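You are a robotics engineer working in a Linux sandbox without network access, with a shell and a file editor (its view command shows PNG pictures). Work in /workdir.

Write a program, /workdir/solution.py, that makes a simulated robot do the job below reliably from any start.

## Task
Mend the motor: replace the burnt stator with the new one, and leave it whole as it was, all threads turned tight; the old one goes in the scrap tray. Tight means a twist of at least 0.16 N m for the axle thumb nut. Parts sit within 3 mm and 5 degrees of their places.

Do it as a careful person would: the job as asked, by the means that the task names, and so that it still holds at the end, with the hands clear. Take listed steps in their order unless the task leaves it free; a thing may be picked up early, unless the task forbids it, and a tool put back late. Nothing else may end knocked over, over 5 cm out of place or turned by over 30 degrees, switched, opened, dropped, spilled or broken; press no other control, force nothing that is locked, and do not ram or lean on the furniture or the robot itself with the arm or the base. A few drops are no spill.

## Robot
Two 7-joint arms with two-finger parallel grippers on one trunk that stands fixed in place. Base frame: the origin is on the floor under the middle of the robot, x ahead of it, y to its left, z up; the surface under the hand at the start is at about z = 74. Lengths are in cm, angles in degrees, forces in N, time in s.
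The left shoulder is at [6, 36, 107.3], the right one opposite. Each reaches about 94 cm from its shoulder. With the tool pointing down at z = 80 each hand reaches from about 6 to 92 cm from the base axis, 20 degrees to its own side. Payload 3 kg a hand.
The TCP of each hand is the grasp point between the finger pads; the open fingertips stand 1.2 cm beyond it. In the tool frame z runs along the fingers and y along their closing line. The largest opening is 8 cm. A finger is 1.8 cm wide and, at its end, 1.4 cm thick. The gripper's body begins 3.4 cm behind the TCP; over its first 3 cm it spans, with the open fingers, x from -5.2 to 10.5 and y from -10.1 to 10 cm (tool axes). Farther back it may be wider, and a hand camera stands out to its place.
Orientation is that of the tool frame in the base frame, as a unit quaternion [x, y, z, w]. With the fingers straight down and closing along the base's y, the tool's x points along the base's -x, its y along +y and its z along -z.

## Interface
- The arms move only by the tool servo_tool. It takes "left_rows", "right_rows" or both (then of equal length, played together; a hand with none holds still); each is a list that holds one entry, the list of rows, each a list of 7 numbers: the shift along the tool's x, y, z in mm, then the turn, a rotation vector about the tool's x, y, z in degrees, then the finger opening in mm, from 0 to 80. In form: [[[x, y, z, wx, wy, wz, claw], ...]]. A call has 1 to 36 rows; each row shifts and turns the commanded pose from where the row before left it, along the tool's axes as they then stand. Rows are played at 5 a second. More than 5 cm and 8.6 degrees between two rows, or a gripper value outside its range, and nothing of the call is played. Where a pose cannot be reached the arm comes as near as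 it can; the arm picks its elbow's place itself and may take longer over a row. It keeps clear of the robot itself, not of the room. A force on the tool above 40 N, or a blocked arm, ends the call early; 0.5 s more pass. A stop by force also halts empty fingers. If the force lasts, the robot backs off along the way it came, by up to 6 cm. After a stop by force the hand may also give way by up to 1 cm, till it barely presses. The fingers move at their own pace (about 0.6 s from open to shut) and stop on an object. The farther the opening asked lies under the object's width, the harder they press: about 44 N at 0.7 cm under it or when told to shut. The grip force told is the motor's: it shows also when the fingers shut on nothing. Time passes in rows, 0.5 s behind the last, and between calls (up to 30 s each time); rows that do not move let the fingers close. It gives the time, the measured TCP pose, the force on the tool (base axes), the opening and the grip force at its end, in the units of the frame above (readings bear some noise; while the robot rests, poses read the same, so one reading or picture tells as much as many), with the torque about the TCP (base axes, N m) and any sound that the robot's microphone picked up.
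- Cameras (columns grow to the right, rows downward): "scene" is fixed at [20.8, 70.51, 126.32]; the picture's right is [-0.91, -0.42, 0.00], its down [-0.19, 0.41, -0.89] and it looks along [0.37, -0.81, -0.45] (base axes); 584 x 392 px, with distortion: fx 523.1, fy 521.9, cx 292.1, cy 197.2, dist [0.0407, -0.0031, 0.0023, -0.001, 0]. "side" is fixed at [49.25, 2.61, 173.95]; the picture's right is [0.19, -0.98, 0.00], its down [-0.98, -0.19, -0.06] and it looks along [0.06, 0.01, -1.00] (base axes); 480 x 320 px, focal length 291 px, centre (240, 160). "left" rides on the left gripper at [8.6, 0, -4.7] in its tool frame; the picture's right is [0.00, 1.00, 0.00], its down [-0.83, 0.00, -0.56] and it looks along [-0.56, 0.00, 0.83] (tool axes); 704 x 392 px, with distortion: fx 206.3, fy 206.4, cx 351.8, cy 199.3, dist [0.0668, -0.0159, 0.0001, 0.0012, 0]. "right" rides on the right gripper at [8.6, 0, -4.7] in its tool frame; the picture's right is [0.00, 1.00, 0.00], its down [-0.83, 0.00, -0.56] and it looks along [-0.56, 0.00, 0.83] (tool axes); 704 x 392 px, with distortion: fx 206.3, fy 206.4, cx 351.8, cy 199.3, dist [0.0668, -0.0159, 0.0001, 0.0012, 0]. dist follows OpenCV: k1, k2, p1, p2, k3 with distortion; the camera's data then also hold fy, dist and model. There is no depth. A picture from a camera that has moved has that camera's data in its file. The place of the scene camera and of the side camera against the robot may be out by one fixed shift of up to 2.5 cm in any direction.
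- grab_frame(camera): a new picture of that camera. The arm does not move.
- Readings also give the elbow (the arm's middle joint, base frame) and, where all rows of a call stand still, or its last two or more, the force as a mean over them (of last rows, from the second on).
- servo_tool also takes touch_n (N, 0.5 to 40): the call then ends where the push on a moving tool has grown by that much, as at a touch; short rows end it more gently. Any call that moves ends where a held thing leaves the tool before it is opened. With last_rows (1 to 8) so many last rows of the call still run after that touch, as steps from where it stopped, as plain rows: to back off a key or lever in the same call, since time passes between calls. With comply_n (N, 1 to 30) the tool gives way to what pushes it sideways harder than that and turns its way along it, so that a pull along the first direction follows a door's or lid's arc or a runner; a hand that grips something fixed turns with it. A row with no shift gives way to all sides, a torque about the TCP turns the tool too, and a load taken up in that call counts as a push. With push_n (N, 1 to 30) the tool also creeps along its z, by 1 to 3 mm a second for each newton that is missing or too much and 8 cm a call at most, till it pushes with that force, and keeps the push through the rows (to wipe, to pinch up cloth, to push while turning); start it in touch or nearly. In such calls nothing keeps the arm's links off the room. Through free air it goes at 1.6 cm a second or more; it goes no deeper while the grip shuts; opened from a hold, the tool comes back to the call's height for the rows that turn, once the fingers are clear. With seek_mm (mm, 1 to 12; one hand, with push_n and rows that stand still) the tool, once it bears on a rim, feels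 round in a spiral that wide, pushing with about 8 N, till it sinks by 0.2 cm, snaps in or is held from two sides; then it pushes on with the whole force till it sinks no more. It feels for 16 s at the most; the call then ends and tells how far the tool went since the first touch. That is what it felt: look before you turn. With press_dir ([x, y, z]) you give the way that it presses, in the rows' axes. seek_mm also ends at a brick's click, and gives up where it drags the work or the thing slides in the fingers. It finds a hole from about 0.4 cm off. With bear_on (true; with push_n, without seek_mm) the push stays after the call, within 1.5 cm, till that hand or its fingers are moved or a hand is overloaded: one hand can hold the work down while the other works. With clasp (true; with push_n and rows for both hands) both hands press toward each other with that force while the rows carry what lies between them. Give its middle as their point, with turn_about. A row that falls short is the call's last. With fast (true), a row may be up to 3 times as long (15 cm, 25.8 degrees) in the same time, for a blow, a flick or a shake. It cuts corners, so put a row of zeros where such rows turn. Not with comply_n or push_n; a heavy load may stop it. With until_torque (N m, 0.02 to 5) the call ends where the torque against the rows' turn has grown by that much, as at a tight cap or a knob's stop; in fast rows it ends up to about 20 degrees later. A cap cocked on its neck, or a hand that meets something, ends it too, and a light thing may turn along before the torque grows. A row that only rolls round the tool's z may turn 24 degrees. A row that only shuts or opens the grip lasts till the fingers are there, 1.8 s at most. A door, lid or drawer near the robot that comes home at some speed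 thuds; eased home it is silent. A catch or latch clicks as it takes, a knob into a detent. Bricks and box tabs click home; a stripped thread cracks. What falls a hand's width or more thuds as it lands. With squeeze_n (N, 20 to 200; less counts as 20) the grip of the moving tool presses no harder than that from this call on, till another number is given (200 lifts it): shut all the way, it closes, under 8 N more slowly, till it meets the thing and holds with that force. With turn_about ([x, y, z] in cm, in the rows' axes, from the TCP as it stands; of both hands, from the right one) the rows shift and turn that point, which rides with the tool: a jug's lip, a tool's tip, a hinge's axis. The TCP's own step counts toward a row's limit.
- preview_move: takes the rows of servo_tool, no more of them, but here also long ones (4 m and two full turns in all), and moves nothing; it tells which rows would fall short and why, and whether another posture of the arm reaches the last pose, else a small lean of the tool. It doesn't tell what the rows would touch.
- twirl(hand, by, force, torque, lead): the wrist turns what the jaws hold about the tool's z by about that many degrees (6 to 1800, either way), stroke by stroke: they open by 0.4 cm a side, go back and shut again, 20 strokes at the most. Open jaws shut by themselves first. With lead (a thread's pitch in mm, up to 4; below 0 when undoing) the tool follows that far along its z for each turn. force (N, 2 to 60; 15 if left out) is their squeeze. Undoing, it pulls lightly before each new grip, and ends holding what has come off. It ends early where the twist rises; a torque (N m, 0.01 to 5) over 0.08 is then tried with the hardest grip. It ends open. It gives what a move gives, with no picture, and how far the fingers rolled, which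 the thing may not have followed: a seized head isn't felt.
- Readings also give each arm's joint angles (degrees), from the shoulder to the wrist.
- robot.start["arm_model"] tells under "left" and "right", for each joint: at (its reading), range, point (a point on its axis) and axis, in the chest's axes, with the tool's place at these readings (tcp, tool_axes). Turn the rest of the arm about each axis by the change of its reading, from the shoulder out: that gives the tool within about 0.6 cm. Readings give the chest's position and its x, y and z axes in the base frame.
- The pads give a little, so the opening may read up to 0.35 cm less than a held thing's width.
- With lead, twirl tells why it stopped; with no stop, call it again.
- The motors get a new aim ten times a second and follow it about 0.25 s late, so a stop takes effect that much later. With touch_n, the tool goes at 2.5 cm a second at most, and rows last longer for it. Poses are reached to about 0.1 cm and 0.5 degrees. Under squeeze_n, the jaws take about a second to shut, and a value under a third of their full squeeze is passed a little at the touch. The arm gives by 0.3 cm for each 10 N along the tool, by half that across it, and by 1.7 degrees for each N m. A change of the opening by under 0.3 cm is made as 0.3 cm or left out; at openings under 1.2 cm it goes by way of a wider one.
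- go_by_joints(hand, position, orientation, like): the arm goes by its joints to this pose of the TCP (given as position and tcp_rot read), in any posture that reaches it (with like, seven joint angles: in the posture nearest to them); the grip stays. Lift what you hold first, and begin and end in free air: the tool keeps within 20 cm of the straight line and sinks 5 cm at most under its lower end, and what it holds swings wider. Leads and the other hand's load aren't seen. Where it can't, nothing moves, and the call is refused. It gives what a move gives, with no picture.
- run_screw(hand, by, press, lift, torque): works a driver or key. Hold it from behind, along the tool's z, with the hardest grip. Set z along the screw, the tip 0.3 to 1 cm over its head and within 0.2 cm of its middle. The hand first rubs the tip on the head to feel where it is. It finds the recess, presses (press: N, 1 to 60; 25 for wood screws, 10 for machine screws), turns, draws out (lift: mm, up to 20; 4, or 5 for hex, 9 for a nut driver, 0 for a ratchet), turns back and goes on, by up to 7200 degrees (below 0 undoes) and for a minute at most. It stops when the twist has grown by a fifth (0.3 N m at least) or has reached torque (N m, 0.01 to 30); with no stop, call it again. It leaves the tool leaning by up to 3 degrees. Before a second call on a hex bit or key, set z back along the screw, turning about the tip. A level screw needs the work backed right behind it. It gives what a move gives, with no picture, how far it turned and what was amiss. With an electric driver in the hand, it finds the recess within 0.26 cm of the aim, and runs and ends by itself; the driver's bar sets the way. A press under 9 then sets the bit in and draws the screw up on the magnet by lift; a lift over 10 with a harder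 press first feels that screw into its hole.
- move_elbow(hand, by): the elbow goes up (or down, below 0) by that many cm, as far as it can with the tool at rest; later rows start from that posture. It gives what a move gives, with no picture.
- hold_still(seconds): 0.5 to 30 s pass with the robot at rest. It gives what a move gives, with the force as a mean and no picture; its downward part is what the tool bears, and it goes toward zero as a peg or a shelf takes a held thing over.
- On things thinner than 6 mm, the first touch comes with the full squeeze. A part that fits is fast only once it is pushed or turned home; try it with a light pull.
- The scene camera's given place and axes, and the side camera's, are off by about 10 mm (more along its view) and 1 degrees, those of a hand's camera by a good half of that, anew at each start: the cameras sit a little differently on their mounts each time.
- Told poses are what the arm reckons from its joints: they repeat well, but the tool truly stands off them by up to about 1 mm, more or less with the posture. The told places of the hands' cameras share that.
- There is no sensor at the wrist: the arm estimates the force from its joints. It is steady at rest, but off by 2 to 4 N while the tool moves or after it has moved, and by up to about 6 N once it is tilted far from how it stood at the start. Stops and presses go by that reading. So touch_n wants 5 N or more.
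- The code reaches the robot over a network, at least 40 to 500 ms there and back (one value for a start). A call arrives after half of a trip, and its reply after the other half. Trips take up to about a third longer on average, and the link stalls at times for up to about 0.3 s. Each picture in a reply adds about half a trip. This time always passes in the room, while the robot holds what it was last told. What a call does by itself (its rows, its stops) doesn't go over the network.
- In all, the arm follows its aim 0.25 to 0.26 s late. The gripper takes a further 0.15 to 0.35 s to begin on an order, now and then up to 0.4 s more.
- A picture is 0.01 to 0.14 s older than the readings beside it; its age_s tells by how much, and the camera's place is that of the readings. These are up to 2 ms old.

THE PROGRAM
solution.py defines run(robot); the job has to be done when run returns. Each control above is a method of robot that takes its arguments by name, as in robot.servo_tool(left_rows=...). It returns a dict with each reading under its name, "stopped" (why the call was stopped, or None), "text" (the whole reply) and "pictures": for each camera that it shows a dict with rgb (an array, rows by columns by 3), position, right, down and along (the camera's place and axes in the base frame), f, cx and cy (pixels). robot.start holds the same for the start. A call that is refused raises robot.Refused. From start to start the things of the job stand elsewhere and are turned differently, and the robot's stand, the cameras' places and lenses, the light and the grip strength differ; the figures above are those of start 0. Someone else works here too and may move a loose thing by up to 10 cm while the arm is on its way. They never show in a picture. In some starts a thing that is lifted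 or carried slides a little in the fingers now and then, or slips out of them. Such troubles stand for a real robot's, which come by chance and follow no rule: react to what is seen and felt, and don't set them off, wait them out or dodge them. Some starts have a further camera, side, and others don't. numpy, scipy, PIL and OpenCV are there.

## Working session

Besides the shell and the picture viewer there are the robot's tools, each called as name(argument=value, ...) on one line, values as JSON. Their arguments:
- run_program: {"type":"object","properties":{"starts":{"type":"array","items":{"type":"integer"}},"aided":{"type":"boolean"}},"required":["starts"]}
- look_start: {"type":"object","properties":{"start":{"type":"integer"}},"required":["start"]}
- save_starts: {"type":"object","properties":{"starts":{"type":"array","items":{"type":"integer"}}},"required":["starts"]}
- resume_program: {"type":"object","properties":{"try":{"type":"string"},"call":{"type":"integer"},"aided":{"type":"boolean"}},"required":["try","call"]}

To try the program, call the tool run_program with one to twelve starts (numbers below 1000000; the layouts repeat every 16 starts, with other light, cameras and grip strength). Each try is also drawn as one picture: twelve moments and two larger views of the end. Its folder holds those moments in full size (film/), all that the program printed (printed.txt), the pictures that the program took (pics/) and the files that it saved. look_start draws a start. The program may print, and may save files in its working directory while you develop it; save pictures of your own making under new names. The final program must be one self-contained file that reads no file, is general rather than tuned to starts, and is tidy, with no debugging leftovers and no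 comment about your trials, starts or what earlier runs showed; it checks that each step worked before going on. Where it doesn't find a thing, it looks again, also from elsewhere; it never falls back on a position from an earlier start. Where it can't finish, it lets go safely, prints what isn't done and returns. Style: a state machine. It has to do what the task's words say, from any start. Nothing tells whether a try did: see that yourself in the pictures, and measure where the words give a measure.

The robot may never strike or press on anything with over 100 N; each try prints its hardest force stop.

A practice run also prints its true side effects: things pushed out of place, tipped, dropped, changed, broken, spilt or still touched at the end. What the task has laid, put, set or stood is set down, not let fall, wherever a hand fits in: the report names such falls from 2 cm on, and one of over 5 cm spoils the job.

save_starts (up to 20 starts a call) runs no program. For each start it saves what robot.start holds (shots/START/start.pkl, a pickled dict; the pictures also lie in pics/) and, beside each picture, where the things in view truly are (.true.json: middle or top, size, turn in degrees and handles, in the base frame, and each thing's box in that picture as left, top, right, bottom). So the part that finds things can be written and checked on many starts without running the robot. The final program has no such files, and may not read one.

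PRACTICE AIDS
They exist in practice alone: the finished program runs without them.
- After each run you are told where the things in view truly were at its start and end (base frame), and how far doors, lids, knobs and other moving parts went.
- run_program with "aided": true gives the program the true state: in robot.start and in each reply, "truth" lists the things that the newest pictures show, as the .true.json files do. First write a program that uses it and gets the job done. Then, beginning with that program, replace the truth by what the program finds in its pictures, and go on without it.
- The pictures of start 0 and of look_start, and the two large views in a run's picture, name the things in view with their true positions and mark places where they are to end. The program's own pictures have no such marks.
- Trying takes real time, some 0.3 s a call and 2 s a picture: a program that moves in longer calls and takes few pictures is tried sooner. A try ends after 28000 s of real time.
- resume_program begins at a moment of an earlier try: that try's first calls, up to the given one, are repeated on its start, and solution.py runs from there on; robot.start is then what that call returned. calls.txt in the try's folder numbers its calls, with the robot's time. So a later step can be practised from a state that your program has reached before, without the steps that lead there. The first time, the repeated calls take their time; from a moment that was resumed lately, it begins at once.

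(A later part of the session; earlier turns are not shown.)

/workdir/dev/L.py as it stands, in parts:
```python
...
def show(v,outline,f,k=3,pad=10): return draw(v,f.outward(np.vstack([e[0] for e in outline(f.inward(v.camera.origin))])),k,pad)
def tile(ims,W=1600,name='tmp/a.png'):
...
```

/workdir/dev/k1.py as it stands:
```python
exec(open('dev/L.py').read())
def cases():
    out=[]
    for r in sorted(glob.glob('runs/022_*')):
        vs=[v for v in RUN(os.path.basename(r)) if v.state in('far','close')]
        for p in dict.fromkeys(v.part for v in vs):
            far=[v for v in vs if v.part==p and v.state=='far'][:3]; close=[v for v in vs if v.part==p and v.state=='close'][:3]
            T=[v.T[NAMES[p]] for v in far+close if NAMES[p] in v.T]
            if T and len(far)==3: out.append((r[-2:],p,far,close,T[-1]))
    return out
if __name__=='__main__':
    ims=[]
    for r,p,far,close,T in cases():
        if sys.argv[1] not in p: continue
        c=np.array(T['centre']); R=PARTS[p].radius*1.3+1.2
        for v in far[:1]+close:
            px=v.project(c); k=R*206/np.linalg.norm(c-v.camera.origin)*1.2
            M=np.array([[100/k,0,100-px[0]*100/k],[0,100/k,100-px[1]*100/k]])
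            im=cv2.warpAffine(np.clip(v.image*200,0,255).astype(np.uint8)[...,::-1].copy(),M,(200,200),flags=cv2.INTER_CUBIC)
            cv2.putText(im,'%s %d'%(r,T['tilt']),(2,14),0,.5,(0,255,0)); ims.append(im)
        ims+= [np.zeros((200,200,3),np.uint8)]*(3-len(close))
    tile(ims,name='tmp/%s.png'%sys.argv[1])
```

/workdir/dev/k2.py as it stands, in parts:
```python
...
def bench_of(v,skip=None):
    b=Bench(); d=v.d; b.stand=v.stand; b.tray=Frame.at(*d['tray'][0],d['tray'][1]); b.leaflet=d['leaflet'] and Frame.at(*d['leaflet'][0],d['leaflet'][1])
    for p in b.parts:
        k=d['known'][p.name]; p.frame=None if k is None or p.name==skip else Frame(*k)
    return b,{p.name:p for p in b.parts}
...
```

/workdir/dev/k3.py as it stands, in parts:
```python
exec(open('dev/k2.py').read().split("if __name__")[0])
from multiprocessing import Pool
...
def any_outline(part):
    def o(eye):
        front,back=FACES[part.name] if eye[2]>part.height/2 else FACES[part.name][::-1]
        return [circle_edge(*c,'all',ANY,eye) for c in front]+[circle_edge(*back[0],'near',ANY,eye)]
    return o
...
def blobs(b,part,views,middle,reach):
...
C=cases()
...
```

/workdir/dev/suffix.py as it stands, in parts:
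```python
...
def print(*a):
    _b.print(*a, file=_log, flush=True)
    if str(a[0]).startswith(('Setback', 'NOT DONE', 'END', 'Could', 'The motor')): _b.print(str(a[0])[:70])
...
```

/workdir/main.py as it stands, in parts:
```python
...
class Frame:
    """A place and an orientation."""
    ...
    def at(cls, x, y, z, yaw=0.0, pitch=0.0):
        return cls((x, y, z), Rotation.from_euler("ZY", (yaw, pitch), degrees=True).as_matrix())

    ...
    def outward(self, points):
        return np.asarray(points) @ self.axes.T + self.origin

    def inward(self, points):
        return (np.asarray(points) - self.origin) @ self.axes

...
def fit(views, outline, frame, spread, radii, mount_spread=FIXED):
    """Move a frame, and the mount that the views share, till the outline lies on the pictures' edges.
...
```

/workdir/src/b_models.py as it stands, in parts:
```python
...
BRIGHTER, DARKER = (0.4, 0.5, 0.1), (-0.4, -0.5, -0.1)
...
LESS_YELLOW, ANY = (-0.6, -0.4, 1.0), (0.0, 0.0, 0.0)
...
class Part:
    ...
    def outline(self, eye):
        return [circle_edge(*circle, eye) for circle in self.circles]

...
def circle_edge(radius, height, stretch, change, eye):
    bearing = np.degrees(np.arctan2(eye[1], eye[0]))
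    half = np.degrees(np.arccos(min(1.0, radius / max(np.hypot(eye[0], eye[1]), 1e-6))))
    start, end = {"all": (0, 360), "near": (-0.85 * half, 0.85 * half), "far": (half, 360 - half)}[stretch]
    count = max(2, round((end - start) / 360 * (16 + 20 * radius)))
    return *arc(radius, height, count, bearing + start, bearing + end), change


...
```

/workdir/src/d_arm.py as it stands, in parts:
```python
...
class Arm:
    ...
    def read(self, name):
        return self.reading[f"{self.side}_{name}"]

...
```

```bash
cd /workdir; sed -i 's/split("if __name__")\[0\]/split(chr(10)+"if __name__")[0]/' dev/k2.py dev/k3.py; sed -i 's/Pool(4)/Pool(2)/' dev/k3.py; OMP_NUM_THREADS=1 python3 dev/k3.py
```

```text
16 thumb nut     90 h1.3 t0.3 0.63 [7.  1.8 3.2] | 0.50 [ 0.1 -0.   0.4] | 0.36 [  7.6 -10.    4. ]  CLOSE 0.52 [0.  0.  0.4]
16 collar       146 h7.1 t0.3 0.89 [-0.  -0.1  0.2] | 0.30 [ 3.  -0.1 -4.2] | 0.27 [ 0.6  1.7 -2.6]  CLOSE 0.83 [0.  0.  0.2]
17 thumb nut      0 h0.6 t0.3 1.00 [0.  0.  0.3] | 0.67 [ 14.4 -12.    3.9] | 0.53 [-14.1   8.1   1.1]  CLOSE 1.00 [0.  0.  0.7]
17 collar         0 h0.4 t0.3 1.00 [0.  0.  0.1] | 0.36 [10.8 -2.7  1.3]  CLOSE 1.00 [0.  0.  0.5]
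19 thumb nut     40 h1.2 t0.3 0.83 [-0.2  0.  -0.3] | 0.71 [4.6 5.7 3.3] | 0.51 [ 4.  -5.4  3.3]  CLOSE 0.82 [-0.3  0.   0.1]
19 collar         1 h7.2 t0.4 0.89 [0.  0.1 0.1] | 0.35 [  6.9 -14.   -5.5] | 0.30 [-0.3  0.7  2.1]  CLOSE 0.88 [0.  0.  0.5]
21 thumb nut    180 h0.6 t0.3 1.00 [0.  0.1 0.3] | 0.54 [-15.9  12.4   1.1]  CLOSE 1.00 [0.  0.  0.3]
21 collar         0 h7.2 t0.3 0.90 [-0.1 -0.1  0.5] | 0.36 [-11.8 -13.6  -5.1] | 0.24 [ 0.8  2.6 -4.7]  CLOSE 0.94 [0.  0.  0.5]
23 thumb nut      0 h0.7 t0.3 1.00 [-0.3 -0.1  0.6] | 0.59 [15.  -6.6  4.2] | 0.57 [18.3  5.4  1.4]  CLOSE 1.00 [0.  0.  0.6]
23 collar         0 h0.5 t0.3 1.00 [-0.1 -0.2  0. ]  CLOSE 1.00 [0.  0.  0.4]
23 bell          40 h3.6 t0.3 0.76 [-0.  -0.1  1.7] | 0.61 [-0.3 -1.  -2.3] | 0.39 [-0.  17.   3.3]  CLOSE 0.64 [ 0.  -0.3  1.7]
23 burnt stator   0 h0.8 t0.2 0.84 [-0.1 -0.1 -0.3] | 0.55 [18.2 -8.8  0.9]  CLOSE 0.95 [0.  0.  0.5]
23 new stator    21 h6.3 t0.4 0.43 [-0.   0.1  0.2] | 0.23 [ 2.1 -0.2 -3.8]  CLOSE 0.43 [0.  0.  0.2]
30 thumb nut    180 h0.6 t0.3 0.98 [ 0.1 -0.   0.3] | 0.55 [13.6  6.   3.9] | 0.55 [13.  -4.8  4.3]  CLOSE 0.95 [0.  0.  0.3]
30 collar       180 h0.4 t0.3 0.74 [-0.1 -0.   0.1] | 0.39 [ 11.9 -20.4   1.3]  CLOSE 0.98 [0.  0.  0.5]
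30 bell           0 h6.0 t0.4 0.78 [ 0.1 -0.1  0.9] | 0.51 [-1.4 16.4 -1.9]  CLOSE 0.73 [-0.3  0.   1.3]
31 thumb nut     30 h7.6 t0.3 0.80 [-0.3  0.1  0.5] | 0.68 [ 1.8  7.3 -3.1] | 0.57 [ 1.5 -3.8 -3.1]  CLOSE 0.82 [-0.3  0.   0.5]
33 thumb nut      0 h0.6 t0.2 0.99 [-0.1 -0.2  0.7] | 0.63 [ 9.8 -8.3  4.7] | 0.56 [-18.1  10.3   1.1]  CLOSE 1.00 [0.  0.  0.7]
33 collar         1 h7.2 t0.2 0.92 [ 0.1 -0.1  0.5] | 0.32 [-13.4  -4.3  -5.5] | 0.25 [-1.7  2.   0.1]  CLOSE 0.92 [0.  0.  0.5]
34 thumb nut     90 h1.3 t0.2 0.65 [ 7.3 -6.9  3.2] | 0.50 [-0.5  0.   0.4] | 0.45 [  7.3 -18.    3.2]  CLOSE 0.54 [0.  0.  0.4]
34 collar       112 h7.4 t0.2 0.89 [-0.   0.   0.3] | 0.31 [-0.3 -1.8 -2.5] | 0.31 [-7.   2.4 -5.7]  CLOSE 0.92 [0.  0.  0.3]
35 thumb nut    180 h0.6 t0.2 0.99 [-0.1 -0.1  0.3] | 0.52 [14.  -1.9  3.9] | 0.51 [17.6  9.5  1.5]  CLOSE 0.98 [0.  0.  0.3]
36 thumb nut    154 h1.1 t0.3 0.76 [-0.1 -0.   0.2] | 0.62 [ 5.3 -0.3  3.4] | 0.49 [1.7 5.1 1. ]  CLOSE 0.86 [0.  0.  0.2]
36 collar         0 h0.4 t0.3 0.97 [ 0.  -0.   0.1] | 0.36 [0.  1.8 0.9]  CLOSE 0.99 [0.  0.  0.1]
36 bell         180 h1.1 t0.3 0.58 [-0.3 -0.  -0.2] | 0.46 [12.3 17.4  3. ] | 0.40 [16.2 17.7  3.8]  CLOSE 0.59 [ 0.   0.  -0.2]
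36 burnt stator  21 h4.8 t0.3 0.66 [-0.   0.1  0.1] | 0.42 [ 1.2 -0.5 -3.5] | 0.42 [-1.2 -0.5  3.3]  CLOSE 0.64 [-0.3  0.   0.5]
36 new stator     2 h6.7 t0.3 0.62 [-0.2  0.3  0.6] | 0.23 [ 1.9  0.6 -4.6]  CLOSE 0.53 [0.  0.  0.2]
41 thumb nut    180 h0.6 t0.3 0.98 [-0.1  0.1  0.3] | 0.57 [-10.2  -1.1   3.9] | 0.30 [ -9.  -12.2   5.9]  CLOSE 0.98 [0.  0.  0.3]
41 collar       180 h0.4 t0.3 1.00 [ 0.1 -0.1  0.1] | 0.40 [10.  13.4  1.7]  CLOSE 0.99 [0.  0.  0.5]
41 bell           0 h6.0 t0.3 0.77 [0.1 0.2 0.9] | 0.56 [-1.4 19.1 -4.7] | 0.50 [ 4.6 19.1 -4.7]  CLOSE 0.71 [-0.3  0.3 -0.3]
```

```bash
cd /workdir; cat > dev/k4.py <<'E'
exec(open('dev/k3.py').read().split(chr(10)+"if __name__")[0])
TUMB=(1,1,1,20,20,20)
STARTS=[(0,0),(0,180)]+[(y+(30 if t in(60,120) else 0),t) for t in (30,60,90,120,150) for y in range(0,360,60 if t in(30,150) else 45)]
def posefit(part,views,c):
    res=[]; o=any_outline(part); k=max(1,part.radius/1.6)
    for yaw,tilt in STARTS:
        f=Frame.at(*c,yaw,tilt)@Frame.at(0,0,-part.height/2)
        f,sh=fit(views,o,f,TUMB,(5*k,5,3))
        res.append((sh,f))
    res.sort(key=lambda x:-x[0]); out=[]
    for sh,f in res[:8]:
        f,sh=fit(views,o,f,TUMB,(3,2,1.5)); out.append((sh,f))
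    out.sort(key=lambda x:-x[0]); return out
def one(i):
    r,p,far,close,T=C[i]; b,P=bench_of(far[0],p); part=P[p]; c=np.array(T['centre']); t=time.time()
    if not close: return '',[]
    (s,q),*_=blobs(b,part,close,c+(.13,-.11,0),3)
    o=posefit(part,close,q-(0,0,part.height/4))
    s='%s %-12s %3d h%.1f t%.1f '%(r,p,T['tilt'],c[2]-b.table,time.time()-t)+' | '.join('%.2f %s %3.0f'%(s,np.round(f.outward((0,0,part.height/2))-c,1),f.tilt) for s,f in (o[0],o[1],o[3]))
    ims=[cv2.resize(show(v,any_outline(part),o[0][1],4),(130,130)) for v in close]
    return s,ims
if __name__=='__main__':
    R=Pool(2).map(one,range(len(C)))
    for s,_ in R: print(s)
    tile([i for _,ims in R for i in ims],1560)
E
time OMP_NUM_THREADS=1 python3 dev/k4.py
```

```text
16 thumb nut     90 h1.3 t1.4 0.74 [ 0. -0. -0.]  88 | 0.57 [ 0.  -0.  -0.2]  29 | 0.51 [-0.1  0.3  0.5] 117
16 collar       146 h7.1 t1.1 0.77 [ 0. -0. -0.]  38 | 0.76 [ 0. -0. -0.] 142 | 0.75 [ 0. -0. -0.]  38
17 thumb nut      0 h0.6 t1.3 0.88 [-0.   0.   0.1]   2 | 0.87 [-0.   0.   0.1]   2 | 0.49 [0.  0.  0.3] 178
17 collar         0 h0.4 t1.2 0.93 [ 0.  -0.   0.1] 178 | 0.93 [ 0.  -0.   0.1]   2 | 0.93 [ 0.  -0.   0.1] 178
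19 thumb nut     40 h1.2 t1.3 0.96 [-0.1 -0.1 -0.1]  39 | 0.96 [-0.1 -0.1 -0.1]  39 | 0.82 [-0.1 -0.1 -0.1]  39
19 collar         1 h7.2 t0.8 0.93 [-0.1 -0.  -0. ] 178 | 0.92 [-0.1 -0.  -0. ]   1 | 0.90 [-0.1 -0.  -0. ]   1
21 thumb nut    180 h0.6 t1.2 0.87 [-0.  0. -0.] 179 | 0.87 [-0.  0. -0.] 179 | 0.58 [0.  0.1 0.1] 167
21 collar         0 h7.2 t1.4 0.91 [-0.  0. -0.]   1 | 0.91 [-0.  0. -0.] 179 | 0.90 [-0.  0. -0.]   1
23 thumb nut      0 h0.7 t1.5 0.86 [-0.1 -0.   0. ]   1 | 0.86 [-0.1 -0.   0. ]   1 | 0.44 [-0.1 -0.   0.3] 178
23 collar         0 h0.5 t1.0 0.97 [-0. -0. -0.] 177 | 0.96 [-0. -0. -0.] 177 | 0.96 [-0. -0. -0.]   3
23 bell          40 h3.6 t1.7 0.58 [-0.1  0.   0.2]  51 | 0.48 [-0.1  0.3 -0.1] 139 | 0.40 [-0.1  0.2  0. ] 130
23 burnt stator   0 h0.8 t1.8 0.71 [ 0.  -0.  -0.2] 180 | 0.70 [ 0.  -0.  -0.2] 180 | 0.70 [ 0.  -0.  -0.2] 180
23 new stator    21 h6.3 t1.9 0.49 [0.1 0.3 0.2]  61 | 0.48 [0.1 0.3 0.2] 119 | 0.46 [-0.2  0.2  0.2] 146
30 thumb nut    180 h0.6 t1.3 0.86 [0. 0. 0.] 179 | 0.86 [0. 0. 0.] 179 | 0.72 [ 0.   0.  -0.2]   2
30 collar       180 h0.4 t1.2 0.90 [-0.   0.   0.1]   3 | 0.90 [-0.   0.   0.1]   3 | 0.90 [-0.   0.   0.1] 177
30 bell           0 h6.0 t2.0 0.44 [-0.2  0.2  0.8]  22 | 0.42 [-0.2 -0.3  0.8]  23 | 0.38 [-0.3 -0.1  0.5] 127
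31 thumb nut     30 h7.6 t1.1 0.71 [0.1 0.1 0. ]  33 | 0.71 [0.1 0.1 0. ]  33 | 0.52 [0.  0.1 0.1]  28
33 thumb nut      0 h0.6 t1.1 0.90 [-0.  -0.   0.1]   2 | 0.90 [-0.  -0.   0.1]   2 | 0.50 [-0.   0.   0.3] 177
33 collar         1 h7.2 t1.0 0.93 [ 0.1 -0.1  0. ]   1 | 0.93 [ 0.1 -0.1  0. ] 179 | 0.93 [ 0.1 -0.1  0. ] 178
34 thumb nut     90 h1.3 t1.4 0.71 [ 0. -0. -0.]  89 | 0.51 [-0.  -0.  -0.1]  37 | 0.50 [-0.1 -0.1  0. ]  57
34 collar       112 h7.4 t1.2 0.83 [-0. -0. -0.] 114 | 0.83 [-0. -0. -0.] 113 | 0.82 [-0. -0. -0.]  67
35 thumb nut    180 h0.6 t1.3 0.85 [-0.  -0.1  0. ] 179 | 0.84 [-0.  -0.1  0. ] 179 | 0.71 [-0.  -0.1 -0.3]   2
36 thumb nut    154 h1.1 t1.3 0.81 [ 0.   0.1 -0. ] 155 | 0.80 [ 0.   0.1 -0. ] 155 | 0.75 [ 0.1  0.1 -0.3]  25
36 collar         0 h0.4 t1.1 0.97 [-0.1  0.1  0. ]   1 | 0.97 [-0.1  0.1  0. ] 179 | 0.96 [-0.1  0.1  0. ] 179
36 bell         180 h1.1 t2.1 0.66 [-0.   0.1  0. ] 178 | 0.47 [ 0.1  0.1 -0.1] 151 | 0.45 [ 0.1  0.2 -0.2] 150
36 burnt stator  21 h4.8 t2.0 0.77 [ 0.   0.1 -0.1]  21 | 0.77 [ 0.   0.1 -0.1] 159 | 0.76 [-0.   0.1 -0.1] 159
36 new stator     2 h6.7 t2.1 0.65 [-0.   0.1  0. ]   4 | 0.65 [-0.   0.1  0. ] 176 | 0.62 [-0.1  0.1  0.1]   3
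41 thumb nut    180 h0.6 t1.3 0.77 [0.1 0.  0.1] 179 | 0.66 [ 0.1  0.  -0.2]   2 | 0.58 [ 0.1 -0.  -0.2]  41
41 collar       180 h0.4 t1.1 0.95 [0.  0.1 0. ]   1 | 0.95 [0.  0.1 0. ] 179 | 0.95 [0.  0.1 0. ]   1
41 bell           0 h6.0 t1.9 0.42 [-0.3  0.1 -0.1] 176 | 0.41 [-0.5  0.2 -0. ] 125 | 0.38 [-0.5  0.1 -0. ]  27
real	0m28.907s
user	0m46.242s
sys	0m1.826s
```

```bash
cd /workdir; cat > dev/k5.py <<'E'
exec(open('dev/k3.py').read().split(chr(10)+"if __name__")[0])
TUMB=(1,1,1,20,20,20)
UNDER={'thumb nut':((.402,1.3,'all',BRIGHTER),(.78,1.3,'all',ANY),(1.37,1.0,'all',ANY),(1.37,.02,'near',ANY)),
 'bell':((2.8,2.3,'all',ANY),(2.35,2.3,'all',ANY),(2.75,.3,'near',ANY))}
def any_outline(part):
    flip=Frame.at(0,0,part.height,0,180)
    def o(eye):
        if eye[2]>part.height/2: return part.outline(eye)
        es=[circle_edge(*c,flip.inward(eye)) for c in UNDER.get(part.name,part.circles)]
        return [(flip.outward(p),t@flip.axes.T,c) for p,t,c in es]
    return o
STARTS=[(0,0),(0,180)]+[(y+(22 if t in(60,120) else 0),t) for t in (30,60,90,120,150) for y in range(0,360,60 if t in(30,150) else 45)]
def posefit(part,views,c):
    res=[]; o=any_outline(part); k=max(1,part.radius/1.6)
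    for (yaw,tilt),depth in product(STARTS,(.4,.9)):
        f=Frame.at(*c,yaw,tilt)@Frame.at(0,0,-part.height*depth)
        f,sh=fit(views,o,f,TUMB,(5*k,5,3))
        res.append((sh,f))
    res.sort(key=lambda x:-x[0]); out=[]
    for sh,f in res[:10]:
        f,sh=fit(views,o,f,TUMB,(3,2,1.5)); out.append((sh,f))
    out.sort(key=lambda x:-x[0]); return out
def one(i):
    r,p,far,close,T=C[i]; b,P=bench_of(far[0],p); part=P[p]; c=np.array(T['centre']); t=time.time()
    if not close: return '',[]
    (s,q),*_=blobs(b,part,close,c+(.13,-.11,0),3)
    o=posefit(part,close,q)
    alt=[x for x in o if abs(x[1].axes[:,2]@o[0][1].axes[:,2])<.9 or (p in UNDER and x[1].axes[:,2]@o[0][1].axes[:,2]<0)][:1]
    s='%s %-12s %3d h%.1f t%.1f '%(r,p,T['tilt'],c[2]-b.table,time.time()-t)+' | '.join('%.2f %s %3.0f'%(s,np.round(f.outward((0,0,part.height/2))-c,1),f.tilt) for s,f in [o[0]]+alt)
    fs=[]
    for s_,q in blobs(b,part,close,c,14)[:3]:
        if np.linalg.norm(q-c)>2.5: fs.append('%.2f/%.2f'%(s_,posefit(part,close,q)[0][0]))
    ims=[cv2.resize(show(v,any_outline(part),o[0][1],4),(130,130)) for v in close]
    return s+'  FALSE '+' '.join(fs),ims
if __name__=='__main__':
    R=Pool(2).map(one,range(len(C)))
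    for s,_ in R: print(s)
    tile([i for _,ims in R for i in ims],1560)
E
time OMP_NUM_THREADS=1 python3 dev/k5.py
```

```text
16 thumb nut     90 h1.3 t2.7 0.74 [ 0.  -0.  -0.1]  90 | 0.55 [-0.3 -0.1  0. ]  93  FALSE 0.47/0.45 0.44/0.46
16 collar       146 h7.1 t2.2 0.69 [ 0. -0. -0.]  38  FALSE 0.30/0.47 0.29/0.40
17 thumb nut      0 h0.6 t2.6 0.89 [0.  0.  0.1]   2 | 0.46 [ 0.  -0.4  0.8]  81  FALSE 0.49/0.29 0.40/0.47
17 collar         0 h0.4 t2.3 1.00 [ 0.1 -0.   0.1]   1  FALSE 0.32/0.46
19 thumb nut     40 h1.2 t2.5 0.92 [-0.1 -0.1 -0. ]  39 | 0.58 [-0.3 -0.1  0.2] 141  FALSE 0.56/0.42 0.47/0.41
19 collar         1 h7.2 t2.6 0.75 [-0.1 -0.  -0. ]   3  FALSE 0.36/0.68
21 thumb nut    180 h0.6 t2.3 0.87 [-0.  0.  0.] 179 | 0.72 [ 0.   0.  -0.3]   2  FALSE 0.62/0.45
21 collar         0 h7.2 t2.2 0.87 [-0.  0.  0.]   1  FALSE 0.26/0.31 0.25/0.39
23 thumb nut      0 h0.7 t2.9 0.86 [-0.1 -0.   0. ]   1 | 0.45 [-0.2  0.4  0.7]  81  FALSE 0.69/0.43 0.41/0.38
23 collar         0 h0.5 t2.3 1.00 [-0. -0.  0.]   1  FALSE 0.39/0.46
23 bell          40 h3.6 t3.0 0.75 [-0.1 -0.  -0. ]  41 | 0.42 [0.  0.4 0.2] 139  FALSE 0.31/0.34 0.28/0.28
23 burnt stator   0 h0.8 t3.0 0.70 [-0.1  0.  -0.1] 176  FALSE 
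23 new stator    21 h6.3 t3.7 0.88 [-0.1  0.  -0.1] 159  FALSE 0.19/0.27
30 thumb nut    180 h0.6 t2.8 0.83 [0.  0.  0.1] 179 | 0.73 [ 0.   0.  -0.2]   2  FALSE 0.53/0.46 0.48/0.39
30 collar       180 h0.4 t3.1 0.96 [-0.   0.   0.1]   2  FALSE 
30 bell           0 h6.0 t3.4 0.87 [ 0. -0. -0.]   0 | 0.42 [-0.  -0.2  1.4]  94  FALSE 
31 thumb nut     30 h7.6 t2.4 0.70 [0.1 0.1 0.1]  33 | 0.43 [-0.1  0.   0.3] 146  FALSE 0.61/0.49 0.50/0.40
33 thumb nut      0 h0.6 t2.6 0.89 [-0.  -0.   0.1]   1 | 0.47 [-0.  -0.   0.3] 178  FALSE 0.52/0.40 0.35/0.52
33 collar         1 h7.2 t3.1 0.78 [ 0.1 -0.1  0. ]   1  FALSE 0.29/0.48
34 thumb nut     90 h1.3 t2.4 0.72 [ 0. -0. -0.]  89 | 0.54 [-0.2 -0.1 -0. ]  91  FALSE 0.54/0.37 0.52/0.42
34 collar       112 h7.4 t2.9 0.73 [-0. -0. -0.]  70  FALSE 0.32/0.49 0.30/0.33
35 thumb nut    180 h0.6 t2.0 0.84 [-0.  -0.1  0. ] 179 | 0.72 [-0.  -0.1 -0.2]   2  FALSE 0.54/0.49 0.49/0.54
36 thumb nut    154 h1.1 t2.3 0.77 [ 0.   0.1 -0. ] 154 | 0.69 [ 0.1  0.1 -0.2]  25  FALSE 0.48/0.41 0.37/0.45
36 collar         0 h0.4 t1.9 1.00 [-0.1  0.1  0. ] 179  FALSE 
36 bell         180 h1.1 t3.3 0.62 [-0.   0.1  0. ] 177 | 0.51 [ 0.1  0.  -0.2] 152  FALSE 0.34/0.38
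36 burnt stator  21 h4.8 t2.8 0.57 [ 0.1  0.2 -0.1]  24 | 0.47 [ 0.1 -0.4 -0.9]  64  FALSE 0.41/0.43 0.37/0.50
36 new stator     2 h6.7 t3.5 0.90 [-0.1  0.1  0. ] 178  FALSE 0.23/0.32 0.15/0.23
41 thumb nut    180 h0.6 t2.3 0.81 [0.1 0.  0.1] 179 | 0.67 [ 0.1  0.  -0.2]   2  FALSE 0.48/0.31 0.47/0.37
41 collar       180 h0.4 t2.3 0.98 [0.  0.1 0.1] 178  FALSE 
41 bell           0 h6.0 t2.9 0.81 [0. 0. 0.]   1 | 0.40 [-0.4  0.1 -0.1] 177  FALSE 0.25/0.34
real	1m49.875s
user	3m12.489s
sys	0m1.987s
```

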